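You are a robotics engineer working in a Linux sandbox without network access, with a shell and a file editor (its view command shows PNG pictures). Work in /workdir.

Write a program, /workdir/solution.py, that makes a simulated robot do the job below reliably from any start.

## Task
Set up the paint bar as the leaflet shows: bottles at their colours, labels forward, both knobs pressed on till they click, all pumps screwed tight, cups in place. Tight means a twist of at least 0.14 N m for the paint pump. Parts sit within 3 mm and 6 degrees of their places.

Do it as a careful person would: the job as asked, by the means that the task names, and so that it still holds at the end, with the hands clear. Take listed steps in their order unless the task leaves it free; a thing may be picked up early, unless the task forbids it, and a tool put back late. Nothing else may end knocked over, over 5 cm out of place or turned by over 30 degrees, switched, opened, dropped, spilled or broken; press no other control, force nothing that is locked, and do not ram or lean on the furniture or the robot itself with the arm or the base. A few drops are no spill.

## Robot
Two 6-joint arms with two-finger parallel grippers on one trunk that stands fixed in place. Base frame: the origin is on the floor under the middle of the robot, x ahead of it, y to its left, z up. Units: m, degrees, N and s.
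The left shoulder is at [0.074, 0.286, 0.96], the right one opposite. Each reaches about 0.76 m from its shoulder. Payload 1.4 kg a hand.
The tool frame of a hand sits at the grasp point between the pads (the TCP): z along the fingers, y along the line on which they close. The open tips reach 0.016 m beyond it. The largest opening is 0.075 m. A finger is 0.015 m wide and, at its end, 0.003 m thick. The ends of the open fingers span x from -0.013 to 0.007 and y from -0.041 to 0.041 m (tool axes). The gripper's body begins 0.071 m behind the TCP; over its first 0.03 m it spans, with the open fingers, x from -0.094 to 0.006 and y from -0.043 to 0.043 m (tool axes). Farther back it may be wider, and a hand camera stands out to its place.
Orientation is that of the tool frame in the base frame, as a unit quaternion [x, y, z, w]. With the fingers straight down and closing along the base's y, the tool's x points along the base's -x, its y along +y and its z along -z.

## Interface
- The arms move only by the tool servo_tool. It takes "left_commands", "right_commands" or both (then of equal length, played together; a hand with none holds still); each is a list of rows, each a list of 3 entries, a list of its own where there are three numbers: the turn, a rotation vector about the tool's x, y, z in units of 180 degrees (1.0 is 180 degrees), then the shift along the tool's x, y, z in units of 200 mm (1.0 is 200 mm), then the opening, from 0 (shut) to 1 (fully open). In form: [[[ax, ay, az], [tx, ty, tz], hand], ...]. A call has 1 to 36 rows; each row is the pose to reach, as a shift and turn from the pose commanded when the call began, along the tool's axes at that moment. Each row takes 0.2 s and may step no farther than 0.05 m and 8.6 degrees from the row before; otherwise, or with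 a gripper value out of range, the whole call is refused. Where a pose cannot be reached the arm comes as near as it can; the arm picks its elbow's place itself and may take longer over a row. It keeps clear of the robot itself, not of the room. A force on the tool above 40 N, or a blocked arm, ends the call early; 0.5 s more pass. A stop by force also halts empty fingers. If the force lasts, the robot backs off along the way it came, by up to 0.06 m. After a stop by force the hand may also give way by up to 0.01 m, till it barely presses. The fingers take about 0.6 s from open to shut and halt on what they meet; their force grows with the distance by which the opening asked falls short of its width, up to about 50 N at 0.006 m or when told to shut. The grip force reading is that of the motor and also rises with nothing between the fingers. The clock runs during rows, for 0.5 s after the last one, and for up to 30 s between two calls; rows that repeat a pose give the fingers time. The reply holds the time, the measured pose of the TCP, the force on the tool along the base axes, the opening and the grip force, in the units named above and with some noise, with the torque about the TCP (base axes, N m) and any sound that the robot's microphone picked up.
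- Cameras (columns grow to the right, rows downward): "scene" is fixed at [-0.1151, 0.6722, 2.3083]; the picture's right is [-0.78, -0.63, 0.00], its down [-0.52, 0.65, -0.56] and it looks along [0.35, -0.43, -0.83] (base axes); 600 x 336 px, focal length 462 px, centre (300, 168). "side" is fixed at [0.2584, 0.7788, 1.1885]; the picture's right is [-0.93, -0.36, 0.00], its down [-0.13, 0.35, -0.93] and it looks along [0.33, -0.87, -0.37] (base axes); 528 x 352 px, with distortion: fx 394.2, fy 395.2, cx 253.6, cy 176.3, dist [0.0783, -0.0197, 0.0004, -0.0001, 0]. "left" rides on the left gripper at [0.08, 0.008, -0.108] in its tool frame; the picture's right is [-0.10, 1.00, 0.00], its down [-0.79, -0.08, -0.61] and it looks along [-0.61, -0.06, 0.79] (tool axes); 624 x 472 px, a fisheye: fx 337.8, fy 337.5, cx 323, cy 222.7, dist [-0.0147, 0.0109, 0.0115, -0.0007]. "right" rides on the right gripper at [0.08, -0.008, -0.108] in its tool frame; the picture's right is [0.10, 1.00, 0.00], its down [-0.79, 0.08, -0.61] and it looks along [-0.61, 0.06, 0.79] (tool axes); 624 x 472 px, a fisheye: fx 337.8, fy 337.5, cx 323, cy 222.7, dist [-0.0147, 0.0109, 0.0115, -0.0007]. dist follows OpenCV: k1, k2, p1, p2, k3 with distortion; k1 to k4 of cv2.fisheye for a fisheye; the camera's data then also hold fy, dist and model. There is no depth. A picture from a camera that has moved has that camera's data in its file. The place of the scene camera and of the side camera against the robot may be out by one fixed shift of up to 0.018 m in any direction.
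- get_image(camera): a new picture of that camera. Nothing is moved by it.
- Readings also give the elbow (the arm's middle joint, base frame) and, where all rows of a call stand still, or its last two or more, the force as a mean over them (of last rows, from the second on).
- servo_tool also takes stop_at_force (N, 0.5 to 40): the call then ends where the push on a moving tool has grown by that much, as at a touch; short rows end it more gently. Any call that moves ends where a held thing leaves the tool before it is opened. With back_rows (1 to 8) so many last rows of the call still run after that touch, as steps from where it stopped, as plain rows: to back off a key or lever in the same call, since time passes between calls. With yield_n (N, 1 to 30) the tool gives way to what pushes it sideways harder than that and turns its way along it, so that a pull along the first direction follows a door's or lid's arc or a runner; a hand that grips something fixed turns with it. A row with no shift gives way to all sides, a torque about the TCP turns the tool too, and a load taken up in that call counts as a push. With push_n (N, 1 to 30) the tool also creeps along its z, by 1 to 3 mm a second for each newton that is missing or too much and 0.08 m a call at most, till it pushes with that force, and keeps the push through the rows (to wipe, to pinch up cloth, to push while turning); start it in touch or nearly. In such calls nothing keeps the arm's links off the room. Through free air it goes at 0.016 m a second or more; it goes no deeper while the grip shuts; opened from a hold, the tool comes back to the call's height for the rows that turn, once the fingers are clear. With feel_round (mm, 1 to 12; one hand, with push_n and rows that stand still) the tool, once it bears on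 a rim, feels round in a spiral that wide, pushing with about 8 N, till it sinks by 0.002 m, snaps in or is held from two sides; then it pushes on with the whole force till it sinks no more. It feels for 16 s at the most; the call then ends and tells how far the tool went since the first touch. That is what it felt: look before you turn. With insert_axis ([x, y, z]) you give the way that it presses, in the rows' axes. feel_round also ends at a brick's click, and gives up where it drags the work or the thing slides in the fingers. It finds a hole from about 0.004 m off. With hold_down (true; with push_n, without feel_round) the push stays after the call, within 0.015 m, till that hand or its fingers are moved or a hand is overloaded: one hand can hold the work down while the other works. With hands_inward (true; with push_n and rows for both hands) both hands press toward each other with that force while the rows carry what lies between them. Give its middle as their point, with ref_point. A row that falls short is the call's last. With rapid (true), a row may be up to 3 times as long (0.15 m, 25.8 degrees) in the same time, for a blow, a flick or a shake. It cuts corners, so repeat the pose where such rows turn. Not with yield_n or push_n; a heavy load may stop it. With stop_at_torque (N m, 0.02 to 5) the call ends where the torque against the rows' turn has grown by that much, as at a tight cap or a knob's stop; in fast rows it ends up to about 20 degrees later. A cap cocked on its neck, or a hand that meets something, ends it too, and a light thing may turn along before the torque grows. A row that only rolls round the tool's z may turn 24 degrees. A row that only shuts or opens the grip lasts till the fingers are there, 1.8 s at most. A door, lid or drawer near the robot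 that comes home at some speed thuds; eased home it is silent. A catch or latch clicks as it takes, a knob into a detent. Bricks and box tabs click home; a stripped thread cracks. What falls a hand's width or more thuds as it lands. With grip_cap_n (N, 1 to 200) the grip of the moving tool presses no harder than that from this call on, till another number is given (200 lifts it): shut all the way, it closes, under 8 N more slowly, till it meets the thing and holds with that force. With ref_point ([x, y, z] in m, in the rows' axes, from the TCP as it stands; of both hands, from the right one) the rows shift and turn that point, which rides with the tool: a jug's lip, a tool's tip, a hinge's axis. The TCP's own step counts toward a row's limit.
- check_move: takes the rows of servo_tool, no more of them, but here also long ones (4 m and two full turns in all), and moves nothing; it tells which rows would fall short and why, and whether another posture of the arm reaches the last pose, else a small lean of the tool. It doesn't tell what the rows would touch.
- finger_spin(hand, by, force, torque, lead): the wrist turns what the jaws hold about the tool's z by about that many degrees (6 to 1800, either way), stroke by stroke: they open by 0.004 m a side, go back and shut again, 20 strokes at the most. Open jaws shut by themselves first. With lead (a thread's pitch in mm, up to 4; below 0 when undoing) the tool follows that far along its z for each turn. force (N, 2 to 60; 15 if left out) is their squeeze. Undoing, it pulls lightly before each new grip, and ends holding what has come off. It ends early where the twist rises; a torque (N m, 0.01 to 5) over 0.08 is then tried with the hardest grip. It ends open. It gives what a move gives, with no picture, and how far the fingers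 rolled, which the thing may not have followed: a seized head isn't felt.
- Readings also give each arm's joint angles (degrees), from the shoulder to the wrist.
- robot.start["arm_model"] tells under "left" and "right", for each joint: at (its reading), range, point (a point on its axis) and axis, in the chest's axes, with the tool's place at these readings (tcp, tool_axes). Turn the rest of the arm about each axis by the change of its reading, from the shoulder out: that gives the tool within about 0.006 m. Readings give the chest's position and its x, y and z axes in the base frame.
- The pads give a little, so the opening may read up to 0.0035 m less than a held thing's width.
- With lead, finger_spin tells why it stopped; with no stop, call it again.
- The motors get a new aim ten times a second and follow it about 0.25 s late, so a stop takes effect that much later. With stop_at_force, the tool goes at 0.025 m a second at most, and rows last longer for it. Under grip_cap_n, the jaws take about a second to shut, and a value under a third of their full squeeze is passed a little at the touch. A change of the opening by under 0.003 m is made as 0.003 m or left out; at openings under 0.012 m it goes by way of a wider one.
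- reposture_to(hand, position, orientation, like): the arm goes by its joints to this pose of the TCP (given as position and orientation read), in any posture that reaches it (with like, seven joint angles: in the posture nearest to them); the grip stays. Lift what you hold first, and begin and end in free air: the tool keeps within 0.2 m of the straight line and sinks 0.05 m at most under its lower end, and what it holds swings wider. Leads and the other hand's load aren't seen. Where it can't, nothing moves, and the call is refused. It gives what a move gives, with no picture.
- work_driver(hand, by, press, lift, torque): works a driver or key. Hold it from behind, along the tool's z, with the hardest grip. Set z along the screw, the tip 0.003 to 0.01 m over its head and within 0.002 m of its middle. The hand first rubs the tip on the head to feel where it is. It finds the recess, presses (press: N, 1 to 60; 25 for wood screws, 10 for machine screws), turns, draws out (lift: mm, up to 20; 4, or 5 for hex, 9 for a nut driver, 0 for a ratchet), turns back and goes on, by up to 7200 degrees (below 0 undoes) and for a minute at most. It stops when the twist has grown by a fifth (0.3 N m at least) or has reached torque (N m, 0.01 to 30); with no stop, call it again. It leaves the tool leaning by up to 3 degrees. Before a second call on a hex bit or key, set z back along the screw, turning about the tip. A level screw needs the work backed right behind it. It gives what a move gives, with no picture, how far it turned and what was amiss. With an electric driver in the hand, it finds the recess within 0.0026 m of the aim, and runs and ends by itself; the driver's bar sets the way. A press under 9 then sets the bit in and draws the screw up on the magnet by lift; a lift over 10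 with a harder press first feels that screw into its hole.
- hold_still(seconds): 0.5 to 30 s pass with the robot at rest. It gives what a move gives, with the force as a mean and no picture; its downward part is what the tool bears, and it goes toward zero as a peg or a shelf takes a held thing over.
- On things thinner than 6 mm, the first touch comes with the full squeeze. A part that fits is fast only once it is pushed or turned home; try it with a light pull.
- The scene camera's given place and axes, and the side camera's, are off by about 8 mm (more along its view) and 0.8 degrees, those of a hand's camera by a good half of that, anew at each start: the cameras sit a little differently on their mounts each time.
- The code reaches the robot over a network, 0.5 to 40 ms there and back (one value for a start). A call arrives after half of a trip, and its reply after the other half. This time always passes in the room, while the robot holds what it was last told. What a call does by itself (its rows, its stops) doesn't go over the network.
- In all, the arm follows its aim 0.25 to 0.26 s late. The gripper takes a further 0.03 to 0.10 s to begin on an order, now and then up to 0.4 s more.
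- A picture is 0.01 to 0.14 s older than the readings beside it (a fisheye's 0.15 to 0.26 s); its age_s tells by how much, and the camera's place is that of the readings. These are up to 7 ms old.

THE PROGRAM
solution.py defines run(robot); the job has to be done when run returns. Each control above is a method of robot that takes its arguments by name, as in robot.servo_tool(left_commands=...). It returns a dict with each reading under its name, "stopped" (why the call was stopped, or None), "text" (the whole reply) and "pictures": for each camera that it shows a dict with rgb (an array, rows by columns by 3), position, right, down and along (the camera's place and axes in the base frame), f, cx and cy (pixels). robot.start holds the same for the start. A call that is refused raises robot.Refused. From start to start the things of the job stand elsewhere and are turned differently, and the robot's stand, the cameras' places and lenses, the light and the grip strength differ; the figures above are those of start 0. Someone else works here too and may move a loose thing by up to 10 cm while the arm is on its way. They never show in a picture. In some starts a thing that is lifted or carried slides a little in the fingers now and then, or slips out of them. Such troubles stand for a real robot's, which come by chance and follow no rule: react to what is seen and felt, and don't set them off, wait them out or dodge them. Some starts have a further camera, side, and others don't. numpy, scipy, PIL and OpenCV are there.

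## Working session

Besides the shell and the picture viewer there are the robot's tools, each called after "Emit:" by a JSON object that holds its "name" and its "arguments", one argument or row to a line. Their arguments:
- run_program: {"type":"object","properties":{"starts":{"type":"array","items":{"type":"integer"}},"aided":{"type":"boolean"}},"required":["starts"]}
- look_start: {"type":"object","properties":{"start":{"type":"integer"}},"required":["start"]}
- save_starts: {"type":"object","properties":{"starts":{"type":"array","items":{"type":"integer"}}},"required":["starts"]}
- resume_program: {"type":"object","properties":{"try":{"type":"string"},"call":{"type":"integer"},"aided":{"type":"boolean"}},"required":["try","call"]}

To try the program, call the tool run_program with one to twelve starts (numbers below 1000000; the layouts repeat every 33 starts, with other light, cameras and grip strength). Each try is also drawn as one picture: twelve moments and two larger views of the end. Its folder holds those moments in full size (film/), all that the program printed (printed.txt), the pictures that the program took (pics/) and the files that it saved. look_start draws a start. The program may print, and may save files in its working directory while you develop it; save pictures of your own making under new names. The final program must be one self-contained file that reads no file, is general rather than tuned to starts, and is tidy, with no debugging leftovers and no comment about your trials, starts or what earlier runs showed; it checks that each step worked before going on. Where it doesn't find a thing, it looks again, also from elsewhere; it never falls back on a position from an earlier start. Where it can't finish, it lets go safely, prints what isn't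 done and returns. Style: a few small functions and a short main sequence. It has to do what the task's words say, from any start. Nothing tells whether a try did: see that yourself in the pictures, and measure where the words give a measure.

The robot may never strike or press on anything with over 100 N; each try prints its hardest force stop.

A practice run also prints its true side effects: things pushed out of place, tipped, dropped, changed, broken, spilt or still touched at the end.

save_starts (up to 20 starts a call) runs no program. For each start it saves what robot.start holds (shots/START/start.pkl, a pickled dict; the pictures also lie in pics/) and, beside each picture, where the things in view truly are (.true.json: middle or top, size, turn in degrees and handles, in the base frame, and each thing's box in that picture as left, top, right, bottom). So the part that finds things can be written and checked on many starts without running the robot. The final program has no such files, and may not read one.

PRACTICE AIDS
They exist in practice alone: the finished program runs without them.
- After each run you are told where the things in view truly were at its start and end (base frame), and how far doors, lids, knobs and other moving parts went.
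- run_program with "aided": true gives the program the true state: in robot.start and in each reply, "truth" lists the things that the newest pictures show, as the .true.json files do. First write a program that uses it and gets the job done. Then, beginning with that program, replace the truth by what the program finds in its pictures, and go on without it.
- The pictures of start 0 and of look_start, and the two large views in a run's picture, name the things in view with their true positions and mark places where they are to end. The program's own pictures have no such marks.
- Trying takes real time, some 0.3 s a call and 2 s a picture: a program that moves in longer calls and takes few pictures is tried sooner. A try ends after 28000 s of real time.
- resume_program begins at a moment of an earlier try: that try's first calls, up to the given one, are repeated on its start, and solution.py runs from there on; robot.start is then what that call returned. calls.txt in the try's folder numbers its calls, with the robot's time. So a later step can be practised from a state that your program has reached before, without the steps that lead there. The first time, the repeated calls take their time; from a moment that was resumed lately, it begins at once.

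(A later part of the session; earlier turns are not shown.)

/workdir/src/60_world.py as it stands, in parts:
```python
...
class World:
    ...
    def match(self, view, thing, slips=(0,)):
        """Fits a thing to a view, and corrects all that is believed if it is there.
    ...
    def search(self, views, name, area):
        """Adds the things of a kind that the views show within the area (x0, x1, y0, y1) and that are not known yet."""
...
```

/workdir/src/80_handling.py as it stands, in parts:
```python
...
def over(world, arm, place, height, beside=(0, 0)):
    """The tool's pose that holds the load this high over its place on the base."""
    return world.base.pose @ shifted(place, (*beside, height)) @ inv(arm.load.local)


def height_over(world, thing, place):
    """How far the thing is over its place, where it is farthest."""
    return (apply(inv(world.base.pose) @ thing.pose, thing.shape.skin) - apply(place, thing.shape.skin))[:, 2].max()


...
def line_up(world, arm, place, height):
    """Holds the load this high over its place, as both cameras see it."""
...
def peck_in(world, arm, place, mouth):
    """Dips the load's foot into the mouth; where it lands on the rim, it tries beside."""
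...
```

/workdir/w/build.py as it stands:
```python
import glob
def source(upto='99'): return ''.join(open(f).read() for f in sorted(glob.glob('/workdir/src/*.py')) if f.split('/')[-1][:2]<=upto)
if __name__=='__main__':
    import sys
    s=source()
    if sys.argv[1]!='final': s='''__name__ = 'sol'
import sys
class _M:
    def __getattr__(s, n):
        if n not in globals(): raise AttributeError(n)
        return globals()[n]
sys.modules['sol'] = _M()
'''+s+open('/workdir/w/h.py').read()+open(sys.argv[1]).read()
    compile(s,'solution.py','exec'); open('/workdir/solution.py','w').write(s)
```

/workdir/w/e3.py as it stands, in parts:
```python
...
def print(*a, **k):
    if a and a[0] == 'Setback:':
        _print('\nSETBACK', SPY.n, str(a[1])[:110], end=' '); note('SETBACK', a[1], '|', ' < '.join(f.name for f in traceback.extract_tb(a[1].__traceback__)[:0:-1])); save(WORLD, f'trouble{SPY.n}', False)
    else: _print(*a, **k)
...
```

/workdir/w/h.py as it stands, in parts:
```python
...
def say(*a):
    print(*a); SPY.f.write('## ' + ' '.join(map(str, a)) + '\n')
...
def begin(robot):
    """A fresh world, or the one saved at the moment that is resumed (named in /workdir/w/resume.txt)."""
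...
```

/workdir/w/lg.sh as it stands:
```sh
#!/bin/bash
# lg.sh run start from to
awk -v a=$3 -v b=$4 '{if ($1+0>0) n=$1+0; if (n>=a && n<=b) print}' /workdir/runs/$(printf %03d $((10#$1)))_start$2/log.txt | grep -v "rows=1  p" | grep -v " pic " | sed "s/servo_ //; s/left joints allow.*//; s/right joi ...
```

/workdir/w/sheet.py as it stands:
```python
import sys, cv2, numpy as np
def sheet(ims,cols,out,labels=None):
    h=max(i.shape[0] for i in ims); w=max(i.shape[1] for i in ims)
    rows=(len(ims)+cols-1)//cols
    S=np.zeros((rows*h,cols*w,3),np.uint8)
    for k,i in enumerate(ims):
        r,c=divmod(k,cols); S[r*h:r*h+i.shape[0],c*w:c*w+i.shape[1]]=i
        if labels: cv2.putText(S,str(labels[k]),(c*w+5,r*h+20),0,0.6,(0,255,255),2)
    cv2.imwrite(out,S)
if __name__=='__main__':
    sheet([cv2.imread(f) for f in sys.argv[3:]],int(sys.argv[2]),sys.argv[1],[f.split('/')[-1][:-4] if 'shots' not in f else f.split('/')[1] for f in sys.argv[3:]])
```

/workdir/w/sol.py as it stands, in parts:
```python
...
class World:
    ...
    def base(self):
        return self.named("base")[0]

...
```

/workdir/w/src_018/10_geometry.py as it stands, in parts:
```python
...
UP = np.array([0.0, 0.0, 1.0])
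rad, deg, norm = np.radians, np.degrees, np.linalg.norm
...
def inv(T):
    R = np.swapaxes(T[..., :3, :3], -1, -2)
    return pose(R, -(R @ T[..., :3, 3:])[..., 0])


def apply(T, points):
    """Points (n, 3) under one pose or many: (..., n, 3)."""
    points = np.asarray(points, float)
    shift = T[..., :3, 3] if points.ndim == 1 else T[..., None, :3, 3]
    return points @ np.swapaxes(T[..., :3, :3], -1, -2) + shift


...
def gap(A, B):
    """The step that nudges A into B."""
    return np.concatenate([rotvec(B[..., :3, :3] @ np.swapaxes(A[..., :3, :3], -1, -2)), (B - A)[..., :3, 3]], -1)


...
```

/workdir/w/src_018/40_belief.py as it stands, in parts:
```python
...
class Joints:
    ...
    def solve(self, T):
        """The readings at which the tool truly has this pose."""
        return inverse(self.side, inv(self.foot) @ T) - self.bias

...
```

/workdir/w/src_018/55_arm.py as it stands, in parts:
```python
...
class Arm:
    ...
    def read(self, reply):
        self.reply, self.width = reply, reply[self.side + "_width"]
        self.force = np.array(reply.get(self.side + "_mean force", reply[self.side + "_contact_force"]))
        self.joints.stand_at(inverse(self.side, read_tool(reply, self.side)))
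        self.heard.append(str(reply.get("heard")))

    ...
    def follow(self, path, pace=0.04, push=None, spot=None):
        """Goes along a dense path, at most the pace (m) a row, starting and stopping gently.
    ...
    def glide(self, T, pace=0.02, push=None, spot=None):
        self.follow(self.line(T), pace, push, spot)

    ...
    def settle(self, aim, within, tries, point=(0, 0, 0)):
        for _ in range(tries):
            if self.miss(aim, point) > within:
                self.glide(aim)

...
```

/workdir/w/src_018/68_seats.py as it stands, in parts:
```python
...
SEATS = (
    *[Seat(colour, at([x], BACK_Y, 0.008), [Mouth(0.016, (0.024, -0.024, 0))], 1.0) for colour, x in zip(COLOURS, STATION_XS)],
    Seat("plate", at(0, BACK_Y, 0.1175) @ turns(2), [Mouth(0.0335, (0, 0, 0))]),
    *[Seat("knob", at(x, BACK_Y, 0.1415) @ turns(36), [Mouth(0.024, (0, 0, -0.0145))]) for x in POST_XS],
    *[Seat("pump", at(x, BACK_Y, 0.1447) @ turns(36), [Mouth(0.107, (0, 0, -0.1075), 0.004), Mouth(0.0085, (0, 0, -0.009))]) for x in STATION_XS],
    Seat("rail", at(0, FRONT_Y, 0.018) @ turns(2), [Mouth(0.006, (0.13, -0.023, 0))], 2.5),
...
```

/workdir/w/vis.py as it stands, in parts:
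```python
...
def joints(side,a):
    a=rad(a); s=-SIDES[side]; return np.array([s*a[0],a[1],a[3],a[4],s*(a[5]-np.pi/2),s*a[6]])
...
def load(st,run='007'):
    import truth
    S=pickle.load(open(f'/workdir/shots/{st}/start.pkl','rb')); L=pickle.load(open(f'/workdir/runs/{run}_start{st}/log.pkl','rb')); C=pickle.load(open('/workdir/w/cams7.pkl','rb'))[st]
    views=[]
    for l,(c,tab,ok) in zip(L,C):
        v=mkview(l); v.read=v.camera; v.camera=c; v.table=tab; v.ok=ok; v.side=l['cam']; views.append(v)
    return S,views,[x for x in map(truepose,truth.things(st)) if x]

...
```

View /workdir/w/a.png

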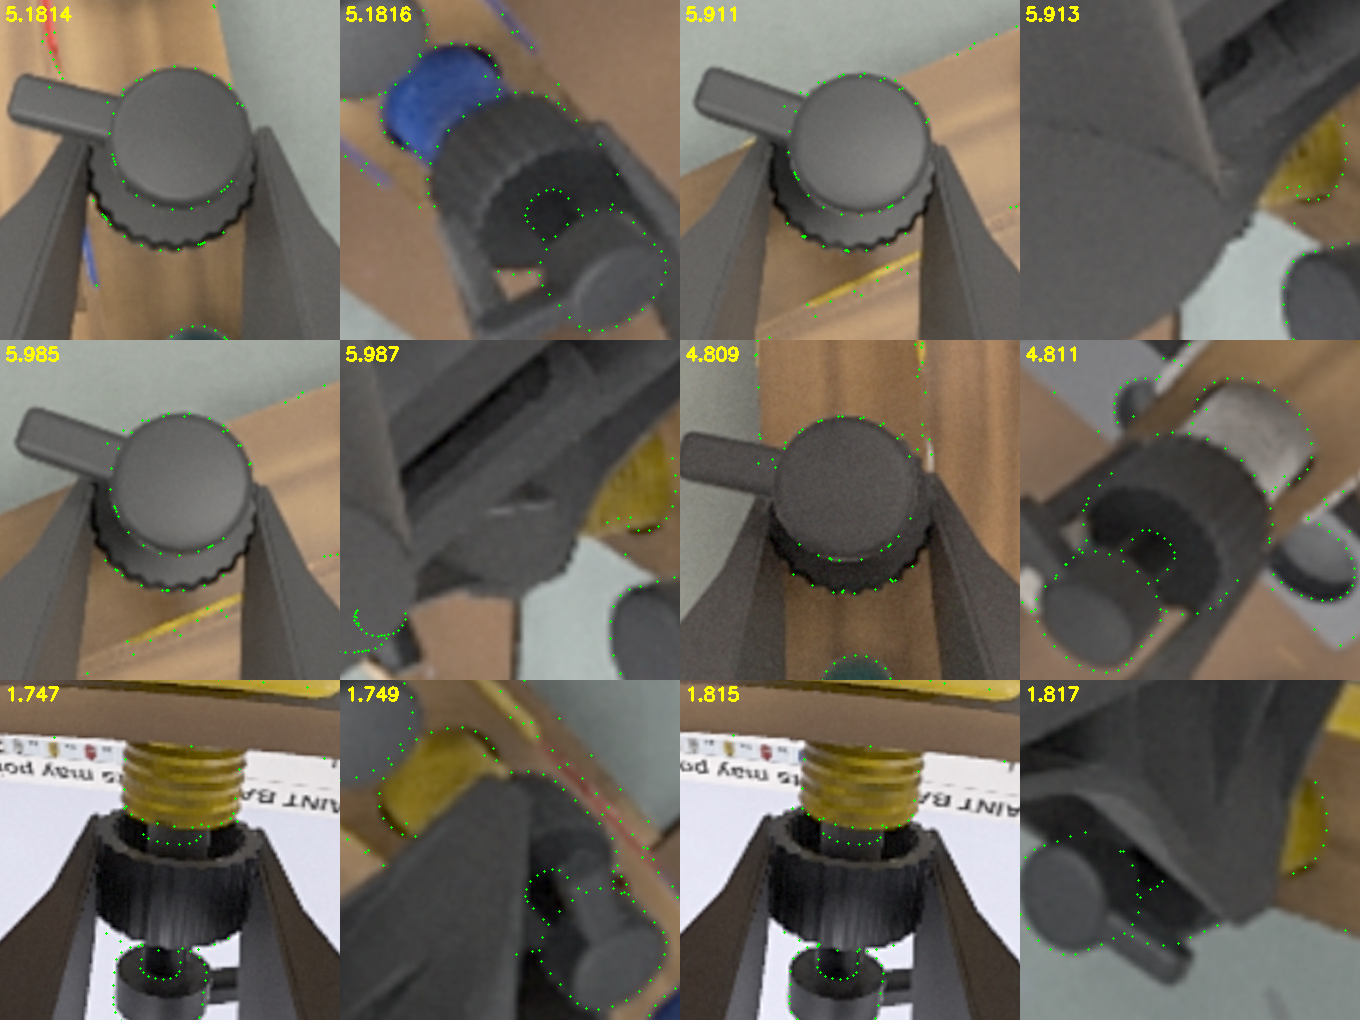

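```bash
cd /workdir; cat > w/t66.py <<'E'
# pecks: contact position against aim, in the room
from vis import *
import re
for st in [1,2,3,4,5,8,9,10]:
    L=open(f'/workdir/runs/018_start{st}/log.txt').read().split('\n'); name=''; row=[]; stage=0
    for a,l in zip(L,L[1:]):
        if l.startswith('#  take'): name=l.split()[2]
        if m:=re.match(r'#  peck \[(.*)\] sunk (.*)',l):
            b=np.array(m[1].split(),float); e=np.array(re.search(r'err=\[(.*?)\]',a)[1].split(),float); s=float(m[2])
            if name!='pump': continue
            z=float(re.search(r'p=\[(.*?)\]',a)[1].split()[2])
            if z>960: continue
            room=np.array([b[1],-b[0]])+e[:2]
            row.append('%s(%.1f,%.1f)'%('OK' if s>4 else '',*room))
            if s>4 or len(row)==9: print(st,' '.join(row)); row=[]
E
cd w; python t66.py
```

```text
1 OK(-0.5,-0.6)
1 (2.0,-0.2) (2.4,-1.0) (-0.2,0.0) (2.0,1.2) (0.9,0.4) (3.4,-0.3) (-1.3,0.1) (1.8,2.0) (2.1,-2.4)
1 OK(-0.3,0.3)
1 (1.2,1.0) (3.1,-0.6) (1.2,0.6) (2.6,1.3) OK(-0.8,-1.9)
1 (1.1,1.5) (1.5,0.9) (0.1,2.6) (1.8,2.6) (-0.8,0.1) (2.5,1.3) OK(-2.2,0.3)
2 OK(0.3,1.0)
2 (1.9,0.2) (1.6,-1.0) OK(-1.0,-0.8)
2 (3.9,0.8) (4.3,-1.2) (1.8,2.0) OK(-0.2,-0.1)
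2 (0.4,-0.7) (0.6,-1.0) OK(-1.5,1.4)
3 (0.2,0.0) (1.0,-1.3) (-0.8,0.4) (1.9,2.4) (-1.5,-0.1) (3.5,0.1) (-2.9,0.4) (1.1,3.0) (0.3,-1.3)
3 (-0.3,0.2) (0.2,-0.5) (-1.1,1.7) (2.1,0.8) (-1.2,-1.0) (2.6,-0.6) (-2.4,0.3) OK(-0.7,2.4)
3 OK(-0.5,-0.4)
3 (0.9,-0.3) (0.9,-1.0) OK(-1.3,1.9)
3 (0.8,-1.1) (1.2,-2.0) OK(-1.5,1.2)
4 (-0.6,-2.2) (2.1,-3.4) (-0.6,-1.1) (2.1,-1.2) (0.0,-2.4) (2.2,-2.2) (-3.0,-1.6) (-0.8,1.7) (0.6,-3.8)
4 (0.8,-2.3) (1.9,-2.1) (-1.2,0.5) (1.4,0.8) (-1.3,-2.8) (2.1,-1.0) (-2.8,-0.5) (-0.7,1.2) (-0.7,-2.9)
4 (-1.0,-1.4) (1.8,-2.9) (-2.1,-0.7) (1.3,-0.6) (-1.6,-2.7) (2.5,-1.6) (-2.3,-0.7) (-0.9,2.2) (1.0,-5.3)
4 OK(-0.1,-0.1)
4 OK(-1.0,-0.7)
4 OK(-1.0,-0.2)
4 OK(-0.7,-0.4)
5 (1.9,1.7) (2.4,0.3) OK(-1.5,0.1)
5 (1.4,-0.3) (1.3,-1.3) (0.5,1.1) (2.1,0.9) (0.7,-0.2) (3.3,-0.1) (-1.1,0.8) (1.7,1.8) (1.0,-3.2)
5 (1.3,0.1) (2.7,-0.7) (-0.1,1.5) (2.2,0.2) (1.0,-0.5) (3.7,-0.1) (-2.0,0.8) (0.8,2.1) (1.9,-1.8)
5 (1.4,0.8) (2.7,-1.7) (-0.1,1.5) (2.0,1.1) (-0.5,0.7) (3.6,-1.0) (-3.0,0.8) (0.7,3.3) (2.0,-2.1)
5 (1.4,0.0) (1.8,-1.0) (-0.4,1.2) (1.4,0.8) (0.1,-0.2) (3.4,0.2) (-1.2,0.3) (0.7,1.9) (1.4,-2.3)
5 (1.6,-1.0) (2.1,-1.9) (-0.7,1.2) (3.3,0.3) OK(-2.6,-1.5)
5 OK(-0.9,-1.6)
5 (0.0,0.0) (1.4,-0.1) (-1.1,1.8) (1.0,1.2) (-0.3,-0.6) (2.4,0.8) (-0.8,-0.3) (0.3,3.7) (0.7,-2.4)
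5 (1.4,-0.5) (2.3,-0.6) (-1.0,1.3) (1.7,1.2) (0.4,0.3) (3.2,0.9) (-1.2,0.3) (0.3,3.0) (0.6,-2.6)
5 (1.7,0.6) (1.3,-0.9) (0.6,1.9) (2.0,1.2) (1.3,-1.9) (2.8,0.4) (-0.3,0.3) (1.5,3.3) (1.5,-2.0)
8 OK(-0.4,1.5)
8 (1.6,0.1) (2.2,-0.4) (-0.4,-0.7) (1.7,0.2) (-0.4,-1.4) (3.5,0.7) (-3.0,-0.7) (0.0,1.3) (1.3,-1.5)
8 (1.3,0.0) (1.9,-1.1) OK(-2.3,1.4)
8 OK(0.3,-0.6)
8 (2.0,1.5) OK(0.2,-2.3)
9 (1.8,1.6) (2.5,0.3) (-0.3,2.4) OK(0.7,-0.9)
9 OK(-0.9,-0.1)
9 (1.6,0.6) (1.9,-0.3) (-0.3,1.3) (1.8,0.9) OK(-1.3,-0.8)
10 OK(-0.3,-0.6)
10 OK(-1.1,-0.1)
10 (1.6,-1.2) (1.9,-1.4) (-1.0,0.1) (2.8,0.3) (0.9,-1.7) (3.4,-0.4) (-1.4,-1.5) (1.3,2.6) (1.3,-2.4)
10 (2.0,-1.3) (1.4,-2.6) OK(-1.8,1.3)
10 (2.2,-0.5) (2.5,-1.5) (1.0,1.1) (2.7,1.5) OK(-1.4,-1.1)
```

```bash
cd /workdir && echo "4 /workdir/runs/018_start4/ck_trouble864.pkl" > w/resume.txt && cat > w/e4.py <<'E'
def spiral(R, pitch):
    a = np.sqrt(np.linspace(0, 1, 120)) * 2 * np.pi * R / pitch
    return (a * pitch / (2 * np.pi))[:, None] * np.c_[np.cos(a), np.sin(a)]
def star(R):
    a = np.arange(8) * 2 * np.pi * 3 / 7; c = np.r_[[(0, 0)], R * np.c_[np.cos(a), np.sin(a)]]
    return np.concatenate([np.linspace(p, q, 15)[1:] for p, q in zip(c, c[1:])])
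def run(robot):
    world = begin(robot); arm = next(a for a in world.arms if a.load); thing = arm.load; world.setbacks = 0
    rel = inv(world.base.pose) @ thing.pose; seat = min((s for s in SEATS if s.name == 'pump'), key=lambda s: abs(s.poses[0][0, 3] - rel[0, 3]))
    place = min(seat.poses, key=lambda P: norm(gap(P, rel)[:3])); m0, m = seat.mouths
    if height_over(world, thing, place) > 0.1:
        line_up(world, arm, place, m0.rim + 0.007); print('tube', peck_in(world, arm, place, m0))
    arm.glide(over(world, arm, place, m.rim + 0.007), 0.01)
    try: line_up(world, arm, place, m.rim + 0.007)
    except Trouble as t: print(t)
    spot = apply(arm.load.local, m.foot); top = apply(place, m.foot)[2] + m.rim
    def where(): return 1e3 * (apply(inv(world.base.pose) @ arm.pose, spot) - apply(place, m.foot) - UP * m.rim)
    for name, pat, d, pace in (('sp3', spiral(0.005, 0.0012), 0.003, 0.003), ('sp6', spiral(0.007, 0.0015), 0.006, 0.003), ('st3', star(0.005), 0.003, 0.004), ('st6', star(0.008), 0.006, 0.004)):
        for off in ((0, 0), (0.0015, 0.0015), (-0.0015, 0.0015), (0.0015, -0.0015), (-0.0015, -0.0015)):
            off = np.array(off); n = SPY.n
            arm.settle(over(world, arm, place, m.rim + 0.003, off), 0.001, 2, spot)
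            arm.glide(over(world, arm, place, m.rim - d, off), 0.004, 0 * UP, spot); a = where(); F = arm.force
            arm.follow(arm.joints.solve(np.array([over(world, arm, place, m.rim - d, off + p) for p in pat])), pace, 0 * UP, spot); b = where(); G = arm.force
            arm.glide(over(world, arm, place, m.rim - 0.007, b[:2] / 1e3), 0.004, -0.5 * UP, spot); c = where()
            say(name, 1e3 * off, a, '%.1f' % F[2], b, '%.1f' % norm(G[:2]), c, 'IN' if c[2] < -4 else '--')
            arm.glide(over(world, arm, place, m.rim + 0.004, c[:2] / 1e3), 0.01, 0 * UP, spot)
E
python w/build.py w/e4.py; ls runs/018_start4 | grep -v "^v_" | tr '\n' ' '; sed -n 862,866p runs/018_start4/calls.txt | cut -c1-150
```

```text
calls.txt ck_blue3.pkl ck_cup12.pkl ck_cup13.pkl ck_cup14.pkl ck_cup15.pkl ck_end.pkl ck_knob5.pkl ck_knob6.pkl ck_plate4.pkl ck_pump10.pkl ck_pump7.pkl ck_pump8.pkl ck_pump9.pkl ck_rail11.pkl ck_red2.pkl ck_survey.pkl ck_trouble1534.pkl ck_trouble454.pkl ck_trouble864.pkl ck_white0.pkl ck_yellow1.pkl film film.png fr.pkl log.txt pics printed.txt solution.py 862 1068.8 s servo_tool
863 1069.9 s servo_tool
864 1072.3 s servo_tool
865 1077.8 s servo_tool
866 1078.6 s servo_tool
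```

Emit:
{"name": "resume_program", "arguments": {
  "try": "018_start4",
  "call": 864,
  "aided": true
}}

```text
start 4: the program ran to its end; ended at 1479 s after 161 calls; force stops 0; side effects: pb pump1 is still touched; picture: runs/019_start4/film.png
truly, at the start (base frame, m): paint bar base middle [0.576, 0.02, 0.816], turned -88.0 degrees; white paint bottle middle [0.625, 0.325, 0.814], turned -85.0 degrees; portion cup middle [0.48, 0.424, 0.762], turned -151.0 degrees; yellow paint bottle middle [0.535, 0.325, 0.814], turned -94.0 degrees; portion cup middle [0.466, 0.322, 0.762], turned 21.0 degrees; red paint bottle middle [0.723, 0.358, 0.808], turned 98.0 degrees; portion cup middle [0.39, 0.413, 0.762], turned -90.0 degrees; blue paint bottle middle [0.563, 0.442, 0.814], turned -42.0 degrees; portion cup middle [0.361, 0.326, 0.762], turned 119.0 degrees; neck plate middle [0.511, -0.198, 0.758], turned 0.0 degrees; cup rail middle [0.51, 0.237, 0.754], turned 0.0 degrees; paint pump middle [0.404, -0.391, 0.761], turned 148.0 degrees; paint pump middle [0.497, -0.307, 0.761], turned -3.0 degrees; paint pump middle [0.548, -0.392, 0.761], turned 91.0 degrees; paint pump middle [0.713, -0.345, 0.755], turned -17.0 degrees; post knob middle [0.387, -0.247, 0.755], turned -119.0 degrees
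truly, at the end (base frame, m): paint bar base middle [0.426, 0.015, 0.816], turned -90.0 degrees; white paint bottle middle [0.457, 0.113, 0.816], turned -90.0 degrees; portion cup middle [0.48, 0.424, 0.762], turned -151.0 degrees; yellow paint bottle middle [0.457, 0.047, 0.816], turned -90.0 degrees; portion cup middle [0.466, 0.322, 0.762], turned 21.0 degrees; red paint bottle middle [0.457, -0.019, 0.816], turned -90.0 degrees; portion cup middle [0.39, 0.413, 0.762], turned -90.0 degrees; blue paint bottle middle [0.456, -0.084, 0.816], turned -91.0 degrees; portion cup middle [0.361, 0.326, 0.762], turned 119.0 degrees; neck plate middle [0.456, 0.014, 0.861], turned 90.0 degrees; cup rail middle [0.51, 0.237, 0.754], turned 0.0 degrees; paint pump middle [0.404, -0.391, 0.761], turned 148.0 degrees; paint pump middle [0.46, 0.11, 0.859], turned 75.0 degrees; paint pump middle [0.548, -0.392, 0.761], turned 91.0 degrees; paint pump middle [0.713, -0.345, 0.755], turned -17.0 degrees; post knob middle [0.458, 0.158, 0.881], turned 69.0 degrees
tube True
sp3 [0. 0.] [ 0.1  0.8 -2.2] 0.3 [ 2.3  2.7 -1.3] 1.1 [ 2.1  1.5 -6.7] IN
sp3 [1.5 1.5] [2.2 2.1 0.3] 2.4 [ 2.   3.7 -2.6] 0.4 [ 1.9  3.3 -7.8] IN
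sp3 [-1.5  1.5] [-1.2  2.7  0.5] 1.3 [ 1.5  5.7 -1.6] 0.1 [ 0.7  4.  -8.1] IN
sp3 [ 1.5 -1.5] [ 2.1 -0.9  0.3] 1.5 [ 3.2  2.2 -1.5] 1.5 [ 2.   1.9 -8.2] IN
sp3 [-1.5 -1.5] [-1.4  0.1  0.2] 2.4 [ 0.5  0.5 -1.9] 1.1 [ 0.1  0.5 -8.5] IN
sp6 [0. 0.] [-0.2 -0.4 -3.6] 0.4 [-1.7 -3.1 -3.8] 0.5 [-2.2 -2.8 -5.5] IN
sp6 [1.5 1.5] [ 3.2  2.  -0.2] 3.1 [ 1.9 -0.7  0.9] 1.1 [ 1.7  0.2 -0.3] --
sp6 [-1.5  1.5] [-1.  3.  0.] 2.7 [-2.6 -2.  -6.7] 0.5 [-3.  -0.3 -8.4] IN
sp6 [ 1.5 -1.5] [ 3.4 -1.5 -0.2] 2.9 [ 1.6 -4.8 -4. ] 2.2 [ 0.6 -3.8 -5.8] IN
sp6 [-1.5 -1.5] [-1.  -1.  -0.2] 1.6 [-2.1 -3.3 -6.2] 1.5 [-2.6 -1.7 -8. ] IN
st3 [0. 0.] [1.7 1.  0.5] 2.8 [ 3.4  0.1 -3.6] 1.4 [ 3.   0.1 -8.4] IN
st3 [1.5 1.5] [ 1.2  0.3 -7.5] -2.3 [ 2.5  1.5 -7.5] 1.6 [ 2.4  0.3 -7.9] IN
st3 [-1.5  1.5] [0.3 2.3 0.5] 1.8 [ 2.9  1.  -2.5] 0.2 [ 2.9  0.2 -6.5] IN
st3 [ 1.5 -1.5] [ 1.6 -0.8  0.1] 1.1 [ 4.4  0.2 -2. ] 1.8 [ 4.5  0.8 -4.9] IN
st3 [-1.5 -1.5] [-1.9 -1.3  0.1] 1.1 [ 3.7 -0.5 -2. ] 0.6 [ 3.5 -0.9 -6.8] IN
st6 [0. 0.] [-0.9 -0.4 -5. ] 1.4 [ 3.   0.3 -7.8] 2.6 [ 3.  -0.2 -7.6] IN
st6 [1.5 1.5] [ 2.   1.3 -0. ] 1.7 [ 2.8  1.8 -8. ] 3.3 [ 2.5  1.1 -8.6] IN
st6 [-1.5  1.5] [-0.8  2.6  0.3] 2.1 [ 2.5  1.1 -7.8] 2.8 [ 2.5  0.4 -7.6] IN
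st6 [ 1.5 -1.5] [ 2.9 -1.3  0.2] 3.3 [ 5.1 -0.5 -6.1] 1.9 [ 4.7 -1.  -7.4] IN
st6 [-1.5 -1.5] [-1.1 -1.6  0. ] 1.2 [ 3.8 -0.1 -3.4] 1.5 [ 3.2 -0.2 -7.4] IN
```

```bash
cd /workdir && W=150 w/lg.sh 18 2 1668 1690 | sed -E 's/ (red|yel|whi|kno|pla|blu|pum) [0-9.]+\/[0-9]+!?\([0-9]+\)//g' | tail -14; echo;  W=150 w/lg.sh 18 3 2280 2306 | sed -E 's/ (red|yel|whi|kno|pla|blu|pum) [0-9.]+\/[0-9]+!?\([0-9]+\)//g' | tail -18; grep -h "cup is not to be seen" -B4 runs/018_start{8,10}/log.txt | grep look | sed -E 's/ (red|yel|whi|kno|pla|blu|pum) [0-9.]+\/[0-9]+!?\([0-9]+\)//g'; cat src/25_kinds.py; cd w; python - <<'E'
from vis import *
import glob
ims=[]
for st in (2,3,6):
    f=sorted(glob.glob(f'/workdir/runs/018_start{st}/film/*'))
    print(f[-3:])
E
```

```text
# look 1678 l rai 0.56/126(0)
1679 t=2179.1 l rows=3 p=[415.4 140.3 765.6] F=[0.3, -0.1, 0.8] w=44.4 err=[ 1.4 -1. -0.2] 0.1 
1680 t=2180.0 l rows=2 p=[414.3 139.5 765.3] F=[0.9, 0.5, 0.1] w=44.4 err=[ 0.8 -0.3 -0.5] 0.2 
1681 t=2181.1 l rows=1 {'grip_cap_n': 200} p=[413.6 138.4 768.1] F=[1.6, -0.3, 0.0] w=30.6 
1682 t=2182.4 l rows=4 p=[412.4 138.2 797.1] F=[0.9, 1.0, -2.3] w=30.6 err=[-1.2 -0.2 -1. ] 0.4 
# look 1684 l rai 0.52/146(3)
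# width 30.6 rail true [-214. 19. 43.] yaw 90 tilt 1 z [0.775, 0.791] | mine [-215. 19.1 42.5] yaw -89.7 tilt 0.9
1685 t=2185.9 l rows=3 p=[411.8 139.3 835.8] F=[0.1, 0.2, -2.2] w=30.6 err=[-1.1 1.5 -0.7] 0.4 
1686 t=2187.8 l rows=8 p=[ 442. 122.5 1023.6] F=[-0.6, 0.1, -1.2] w=0.0 stopped in row 8 (left hand): the held thing left the tool; the comman heard: 
# SETBACK the left arm was stopped in row 8 (left hand): the held thing left the tool; the commanded pose is now the measured one | take_stop < play <
# [trouble1686] call 1686 t=2188 cpu=126
# look 1688 l rai 0.05/165!(1)
1689 t=2189.8 l rows=1 {'grip_cap_n': 200} p=[ 442.1 122.7 1023.5] F=[0.8, 0.2, 0.3] w=38.1 
1690 t=2191.1 l rows=4 p=[ 422. 145.5 1048.9] F=[-0.4, -0.2, -0.5] w=38.1 err=[-0.5 1.2 -1.9] 0.2 

2287 t=2928.0 r rows=4 p=[ 319.8 -424.4 810. ] F=[0.9, 1.0, 2.6] w=36.7 err=[2.8 2.9 5. ] 1.4 P[-0. -0. -1.]
# look 2289 r bas 0.60/101(2) cup 0.04/15!(1) rai 0.46/67(1)
# look 2291 l bas 0.67/131(1) cup 0.43/15!(7) rai 0.60/108(1) pum 0.77/9(
# sits 5.5 cup true [106.2 -31.6 56. ] yaw 148 tilt 52 z [0.77, 0.821] | mine [ 94.7 -25.7 43.8] yaw 0.4 tilt 1.1
2292 t=2931.1 r rows=3 p=[ 316.3 -429.1 828.9] F=[-0.9, -0.1, -0.1] w=36.7 err=[ 1.1 -1.2 1.5] 0.5 
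2293 t=2931.8 l rows=1 {'grip_cap_n': 200} p=[ 297.4 -323.7 935.1] F=[0.7, 1.4, 0.6] w=74.8 
2294 t=2932.8 r rows=2 p=[ 314.8 -428.5 821.2] F=[0.6, -0.2, 0.5] w=36.7 err=[-0.4 -0.6 -1.1] 0.3 
# look 2296 r bas 0.62/96(2) cup 0.10/27!(1) rai 0.52/63(0)
# look 2298 l bas 0.69/130(1) cup 0.08/28!(0) rai 0.59/120(0) pum 0.72/9(0
# SETBACK the cup is not to be seen over its seat | line_up < lower_in < insert < install
# [trouble2298] call 2298 t=2934 cpu=174
2299 t=2941.3 l rows=30 p=[ 412.2 407.8 1026.3] F=[0.8, 1.4, -0.2] w=74.8 
2300 t=2943.4 l rows=8 p=[ 266.6 472.1 1030.1] F=[1.1, 0.6, 0.3] w=74.8 err=[-0.2 -1.5 0.1] 0.1 
# look 2302 r cup 0.13/27!(1) rai 0.50/64(0)
2303 t=2945.5 r rows=4 p=[ 313.6 -427.6 830.6] F=[0.0, -0.1, -1.7] w=36.7 err=[0.9 0.8 0.4] 0.4 
2304 t=2948.8 r rows=5 p=[ 302.9 -411.1 924.7] F=[0.1, 0.0, 0.1] w=36.7 err=[ 0.2 0.4 -0.8] 0.4 
2305 t=2954.1 r rows=24 p=[ 197. -272. 882.5] F=[1.0, -0.2, -0.2] w=36.7 err=[-2.9 -1.7 0.3] 0.5 
2306 t=2957.4 r rows=14 p=[ 275.2 -262.2 822.8] F=[0.5, 0.2, -0.5] w=36.4 err=[-1.9 -2.2 -0.4] 0.7 
#  look 1641 l bas 0.63/190(2) cup 0.38/25!(2) rai 0.46/115(0) cup 0.58/22(0) cup 0.48/22!(0)
#  look 1643 r bas 0.63/87(0) cup 0.40/17!(6)
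#  look 1867 l bas 0.61/160(1) cup 0.43/25!(0) rai 0.38/101!(0) cup 0.63/17(1) cup 0.60/21(1) cup 0.74/21(1)
#  look 1869 r bas 0.69/99(1) cup 0.41/24!(3) cup 0.65/17(0)
def turns(count, span=360):
    return at(yaw=rad(span) * np.arange(count) / count)


def lying(z, lean=90):
    return pose(rot(1, rad(lean)), (0, 0, z))


# A kind of thing: how many there are, groups of poses in which it may rest (but for x and y), a point that
# shows a telling paint, how many places to try, the edge support that proves it, how far it may lean
# (degrees), how far to the left of the base it is laid out, and its weight (N).
Kind = namedtuple("Kind", "shape number rests key seeds proof lean sides weight", defaults=[0.0])
TABLE, TRAY_TOP = 0.74, 0.746
STANDING = at(z=0.743)
LEFT, RIGHT, MIDDLE = (0.0, 0.62), (-0.62, -0.08), (-0.25, 0.25)
KINDS = {
    "base": Kind(BASE, 1, [turns(72) @ at(z=TABLE)], ((33, -59, 24), "red"), 250, 0.4, 0.05, MIDDLE, 6.0),
    "left tray": Kind(TRAY, 1, [turns(1) @ at(z=TABLE)], ((0, 0, 6), "tray"), 2000, 0.2, 0.05, (0.15, 0.5)),
    "right tray": Kind(TRAY, 1, [turns(1) @ at(z=TABLE)], ((0, 0, 6), "tray"), 2000, 0.2, 0.05, (-0.5, -0.15)),
    "rack": Kind(RACK, 1, [turns(36, 180) @ at(z=TRAY_TOP)], ((0, 0, 105), "wood"), 1200, 0.33, 0.2, RIGHT),
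    **{colour: Kind(BOTTLES[colour], 1, [turns(6, 90) @ STANDING], ((0, 0, 80), colour), 1500 if colour == "white" else 200, 0.3, 0.5, LEFT, 2.7)
       for colour in COLOURS[::-1]},
    "plate": Kind(PLATE, 1, [turns(36, 180) @ at(z=0.753)], ((0, 0, 8), "wood"), 1500, 0.35, 1, RIGHT, 0.5),
    "rail": Kind(RAIL, 1, [turns(36, 180) @ STANDING], ((0, 0, 16), "slate"), 900, 0.35, 1.5, (-0.15, 0.6), 1.0),
    "leaflet": Kind(LEAFLET, 1, [turns(1) @ lying(TABLE, -65)], ((10, 0, 0), "white"), 2000, 0.2, 4, MIDDLE),
    "cup": Kind(CUP, 4, [turns(1) @ STANDING], ((0, 0, 20), "cup"), 3000, 0.4, 3, LEFT),
    "knob": Kind(KNOB, 2, [turns(9, 180) @ lying(0.754), turns(1) @ at(z=0.76)], ((0, 0, 0), "teal"), 150, 0.5, 2, RIGHT),
    "pump": Kind(PUMP, 4, [turns(36) @ lying(0.76), turns(1) @ at(z=0.86), turns(6) @ lying(0.856, 15)], ((0, 0, 0), "black"), 500, 0.33, 5, RIGHT, 0.25),
}


['/workdir/runs/018_start2/film/09_1633s.png', '/workdir/runs/018_start2/film/10_2233s.png', '/workdir/runs/018_start2/film/11_2516s.png']
['/workdir/runs/018_start3/film/09_2854s.png', '/workdir/runs/018_start3/film/10_3332s.png', '/workdir/runs/018_start3/film/11_3721s.png']
['/workdir/runs/018_start6/film/09_1585s.png', '/workdir/runs/018_start6/film/10_1949s.png', '/workdir/runs/018_start6/film/11_2355s.png']
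```

```bash
cd /workdir/w && W=150 ./lg.sh 18 3 2199 2286 | grep -E "^# (take|peck|width|sits)" | cut -c1-150; for a in "2 1960 2003" "6 1830 1878"; do set -- $a; ls ../runs/018_start$1/pics | tail -34 | grep png | tr '\n' ' '; echo; done; python - <<'E'
from vis import *
import glob
def last(st,side,k): 
    f=sorted(glob.glob(f'/workdir/runs/018_start{st}/pics/*{side}.png'),key=lambda s:int(s.split('/')[-1].split('_')[0])); return cv2.imread(f[-k])
sheet([last(2,'left',8),last(2,'left',7),last(6,'right',3),last(6,'right',4),last(3,'left',6),last(3,'right',5)],2,'a.png',list('abcdef'))
E
```

```text
# sits -0.0
# take cup left cost 1.6 tilt 30 w 38 signs [0.]
# width 36.7 cup true [-574.1 -86.6 51. ] yaw -124 tilt 0 z [0.774, 0.807] | mine [-575.7 -92.4 55.3] yaw 88.6 tilt 0.3
# take cup right cost 2.0 tilt 30 w 38 signs [0.]
# width 36.7 cup true [-305.7 -70.4 45. ] yaw 76 tilt 0 z [0.769, 0.801] | mine [-305.9 -75.3 44.8] yaw -71.0 tilt 0.4
# peck [0. 0.] sunk 3.9
# peck [1.1 1.1] sunk 2.3
# peck [-1.1 -1.1] sunk 3.1
# peck [-1.1 1.1] sunk 3.5
# peck [ 1.1 -1.1] sunk 2.4
# peck [0. 3.] sunk 3.3
# peck [-0. -3.] sunk 2.4
# peck [-3. 0.] sunk 4.2
905_right.png 912_right.png 920_right.png 926_right.png 929_right.png 934_right.png 938_right.png 944_right.png 951_right.png 953_left.png 958_right.png 960_left.png 977_right.png 979_left.png 983_left.png 991_left.png 995_left.png 
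893_right.png 897_right.png 908_right.png 913_right.png 917_right.png 925_right.png 932_right.png 934_left.png 942_right.png 944_left.png 951_right.png 953_left.png 957_left.png 963_left.png 967_left.png 985_left.png 989_left.png 
```

View /workdir/w/a.png

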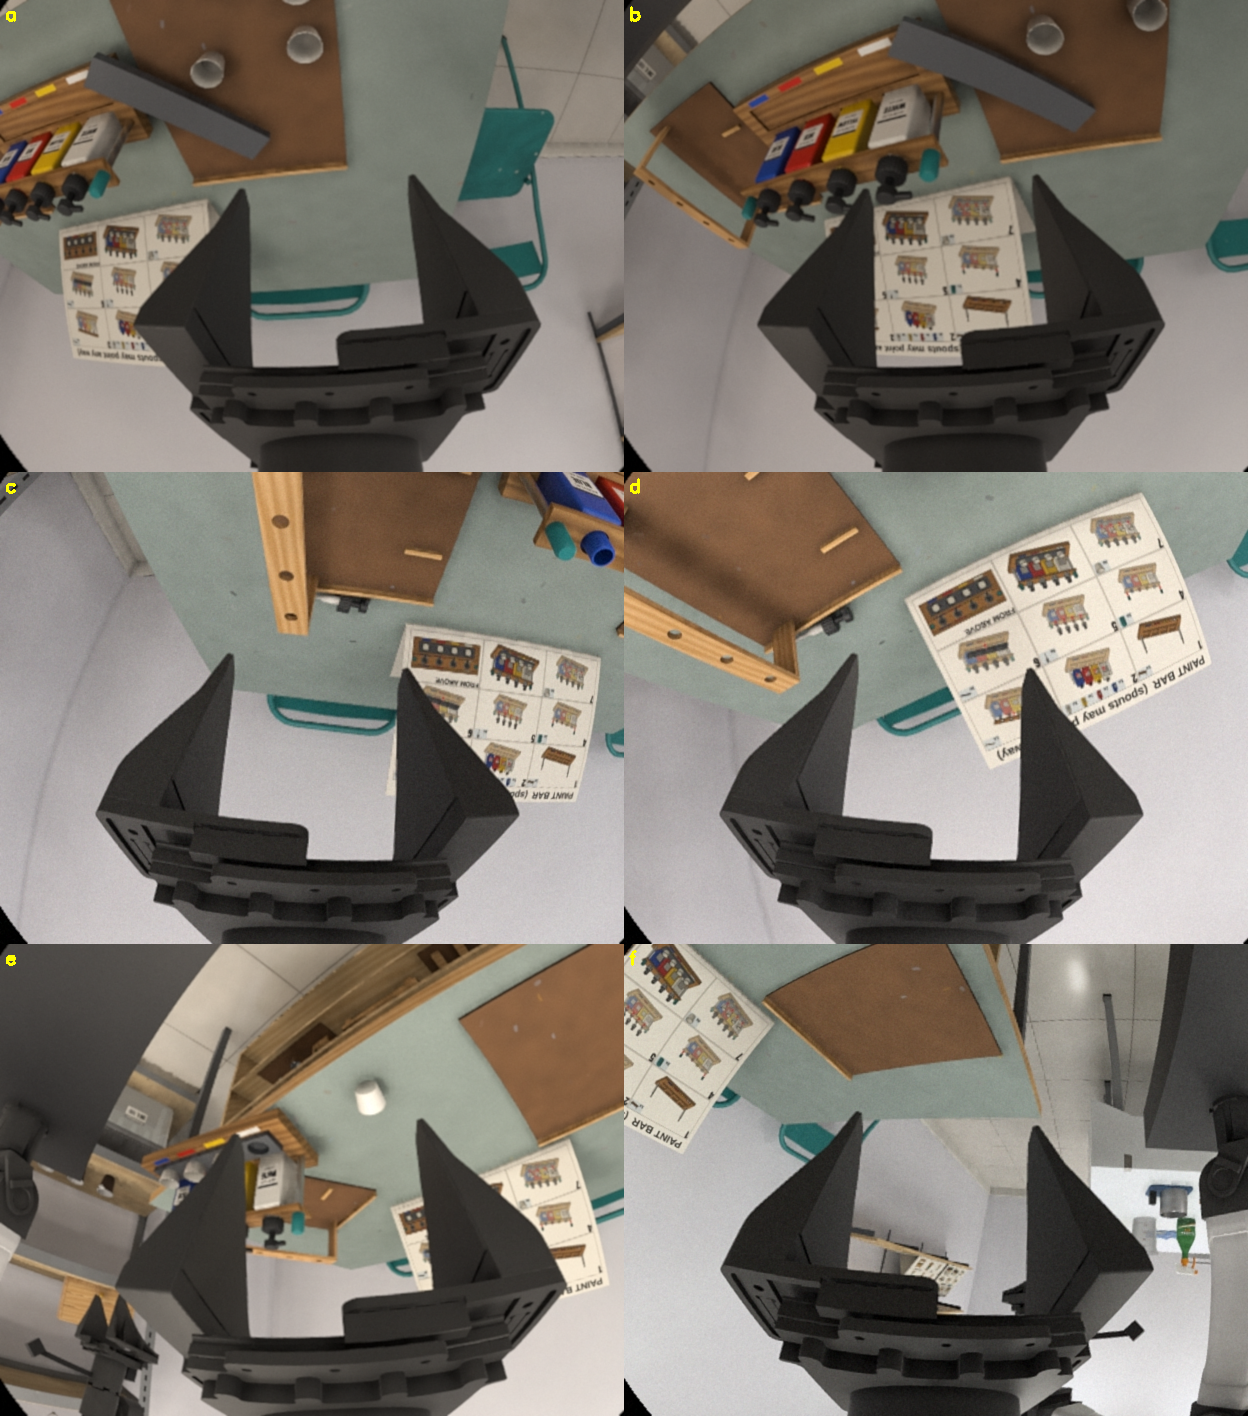

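```bash
cd /workdir && cat w/dry.py; sed -n 1,40p src/50_finding.py | sed -n 1,39p; sed -n 128,155p src/20_shapes.py
```

```text
# kinematic dry run, no pictures
from t12 import *
import vis
class Dry:
    Refused=KeyboardInterrupt
    def __init__(s,W): s.W=W; s.t=0; s.n=0; s.st={a.side:[forward(a.side,a.joints.q),a.width] for a in W.arms}; s.width=None; s.twist=0
    def reply(s):
        r={'stopped':None}
        for k,(T,w) in s.st.items(): r.update({k+'_position':T[:3,3],k+'_orientation':Rotation.from_matrix(T[:3,:3]).as_quat(),k+'_width':w,k+'_contact_force':[0,0,0],k+'_ft_torque':[0,0,s.twist],k+'_grasp_force':0,'heard':'snap'})
        return r
    def servo_tool(s,**k):
        for side in SIDES:
            if rows:=k.get(side+'_commands'):
                assert len(rows)<=36; P=np.array([np.eye(4)]+[pose(Rotation.from_rotvec(np.pi*np.array(r[0])).as_matrix(),0.2*np.array(r[1])) for r in rows]); g=gap(P[:-1],P[1:])
                assert norm(g[:,:3],axis=1).max()<rad(8.6) and norm(g[:,3:],axis=1).max()<0.05,(deg(norm(g[:,:3],axis=1).max()),norm(g[:,3:],axis=1).max())
                s.st[side]=[s.st[side][0]@P[-1],rows[-1][2]*WIDEST or s.width]; s.t+=0.5+0.2*len(rows); s.n+=1
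        return s.reply()
vis.STIFFNESS=vis.STIFFNESS*1e3; vis.SLACK=vis.SLACK*1e-3; vis.SLACK_GAIN=vis.SLACK_GAIN*0; vis.true_of=lambda *a:0; vis.note=lambda *a:0
HOOK=[]
def dry(st):
    W=get(st)[0] if isinstance(st,int) else ck(*st); R=Dry(W)
    W.setbacks=0
    for a in W.arms: a.heard=[]; a.robot=R; a.order,a.slack,a.trim=a.joints.q,np.zeros(6),np.zeros(6)
    for t in W.things: t.kind=KINDS[t.name]; t.shape=t.kind.shape; t.missed=False; t.fast=False
    def look(arm,*things):
        R.t+=0.7
        for t in things:
            if t.name in FACES: t.signs=np.eye(len(t.signs))[0]*2
        return list(things)
    W.look=look; return W,R
_reach=reach_for
def reach_for(world,plan,thing):
    plan.arm.robot.width=plan.grip['width']; OUT.append('%s:%s%.1f/t%d/w%d'%(thing.name[:2],plan.arm.side[0],plan.cost,deg(np.arccos(-(thing.pose@plan.grip['pose'])[2,2])),1e3*plan.grip['width'])); _reach(world,plan,thing)
vis.reach_for=reach_for; OUT=[]
_turn=turn_once
def turn_once(world,pump):
    z=pump.local[2,3]; _turn(world,pump); OUT[-1]='(%s%d)'%(OUT[-1][3],round((z-pump.local[2,3])/PITCH*360)); pump.fast=pump.local[2,3]<0.1447-0.0058
vis.turn_once=turn_once
if __name__=='__main__':
    for st in sys.argv[1:]:
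        W,R=dry(int(st) if st.isdigit() else st.split(':')); t=time.time(); OUT.clear()
        for seat in SEATS:
            try:
                if not is_done(W,seat): install(W,seat)
            except Trouble as e:
                OUT.append(str(e).upper()); import traceback; OUT.append('<'.join(f.name for f in traceback.extract_tb(e.__traceback__)[:0:-1])); l,W.look=W.look,None; rb=[a.robot for a in W.arms]; [setattr(a,'robot',None) for a in W.arms]; pickle.dump(W,open(f'/tmp/dry{len(OUT)}.pkl','wb')) if 0 else None; W.look=l; [setattr(a,'robot',R) for a in W.arms]
                if HOOK: HOOK[0](W,e)
                for a in W.arms:
                    if a.load: a.load.put(W.base,W.base.pose@seat.poses[0],spread(1,1))
                    a.load=None; a.joints.stand_at(posture(a,*SURVEY[-1])); a.order=a.joints.q; R.st[a.side][0]=forward(a.side,a.order)
        print(st,' '.join(OUT),'| sim %.0f s, %d calls, cpu %.0f'%(R.t,R.n,time.time()-t),flush=True)
# ---------------------------------------------------------------- finding things

def probes(shape):
    """Points that should show the shape's paints, points round it that should not, and their weights."""
    rng, inside, outside = np.random.default_rng(0), {}, []
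    for prism in (*shape.solids, *shape.marks):
        if prism.paint in (None, "steel"):
            continue
        low = max(prism.z0, prism.z1 - 0.004) if prism.crisp else prism.z0
        points = np.c_[prism.middle + 0.75 * prism.half * rng.uniform(-1, 1, (40, 2)), rng.uniform(low, prism.z1, 40)]
        for mark in shape.marks if prism.crisp else ():
            if mark.round:
                points = points[norm(points[:, :2] - mark.middle, axis=1) > mark.corner + 0.002]
        inside.setdefault(prism.paint, []).extend(points[:int(4 + 16 / len(shape.solids) ** 2 + 80 * (2 * prism.half.max() + prism.z1 - low))])
        ring = np.concatenate([prism.ring(z, 0.007) for z in (low, (low + prism.z1) / 2, prism.z1)])
        ring = rng.permutation(ring[shape.distance(ring) > 0.006]) if len(ring) else ring
        outside += [(point, PAINT[prism.paint]) for point in ring[:int(5 + 24 / len(shape.solids) ** 2 + 120 * prism.half.max())]]
    rows = [(point, PAINT[paint], 1 / len(points) / len(inside)) for paint, points in inside.items() for point in points]
    rows += [(point, paint, -0.7 / len(outside)) for point, paint in outside]
    return [np.array(column) for column in zip(*rows)]


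def agreement(views, points, paints):
    votes, shown = np.sum([view.votes(points.astype(np.float32), paints) for view in views], 0)
    return votes / (shown + 0.3)


def distinct(poses, scores, count, shift, turn):
    """The indices of the best poses that differ from each other by this shift or turn."""
    kept, left = [], np.argsort(-scores)
    while len(left) and len(kept) < count:
        kept.append(left[0])
        same_turn = (np.einsum("nij,ij->n", poses[left, :3, :3], poses[left[0], :3, :3]) - 1) / 2 > np.cos(turn)
        left = left[~same_turn | (norm(poses[left, :3, 3] - poses[left[0], :3, 3], axis=1) > shift)]
    return kept


def hunches(views, kind, rests, spots, count):
    """Poses near the spots (x, y) at which the pictures' colours suit this kind of thing."""

    def edges(self, eye):
        rows = [np.array([(a + share * np.subtract(b, a)) / 1e3 + (0, self.width / 2, 0), unit(np.subtract(b, a)), out]) * (1, way, 1)
                for a, b, out, count in self.LINES for share in np.linspace(0.12, 0.88, count) for way in (1, -1)]
        return *np.swapaxes(rows, 0, 1), np.full(len(rows), PAINT["black"])

    def hides(self, eye, points):
        return np.zeros(len(points), bool)


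COLOURS = ("white", "yellow", "red", "blue")
STATIONS = (-99, -33, 33, 99)
POSTS = (-143, 143)
BACK_ROW, FRONT_ROW = 31, -27.5

BASE = Shape(
    [Prism("wood", 312, 134, 2, 24, crisp=True)]
    + [rod("steel", width, z0, z1, x, BACK_ROW) for x in POSTS for width, z0, z1 in ((11.6, 24, 117.5), (7.7, 117.5, 151))],
    [Prism(None, 49.4, 49.4, 24, 24, x, BACK_ROW) for x in STATIONS]
    + [Prism(None, 262, 48.6, 24, 24, 0, FRONT_ROW)]
    + [Prism(colour, 40, 10.4, 24, 24, x, -59) for colour, x in zip(COLOURS, STATIONS)])
BOTTLES = {colour: Shape([Prism(colour, 47.2, 47.2, 0, 106, corner=3), rod(colour, 22, 106, 136)], [rod(None, 18, 136, 136)])
           for colour in COLOURS}
PLATE = Shape([Prism("wood", 306, 42, 0, 8, crisp=True)],
              [rod(None, 28, 8, 8, x) for x in STATIONS] + [rod(None, 8.4, 8, 8, x) for x in POSTS])
RAIL = Shape([Prism("slate", 260, 46, 0, 16, crisp=True)], [rod(None, 34, 16, 16, x) for x in STATIONS])
CUP = Shape([rod("cup", 30, 0, 31.5, flare=8.6)])
KNOB = Shape([rod("teal", 18.4, -14.5, 14.5)])
```

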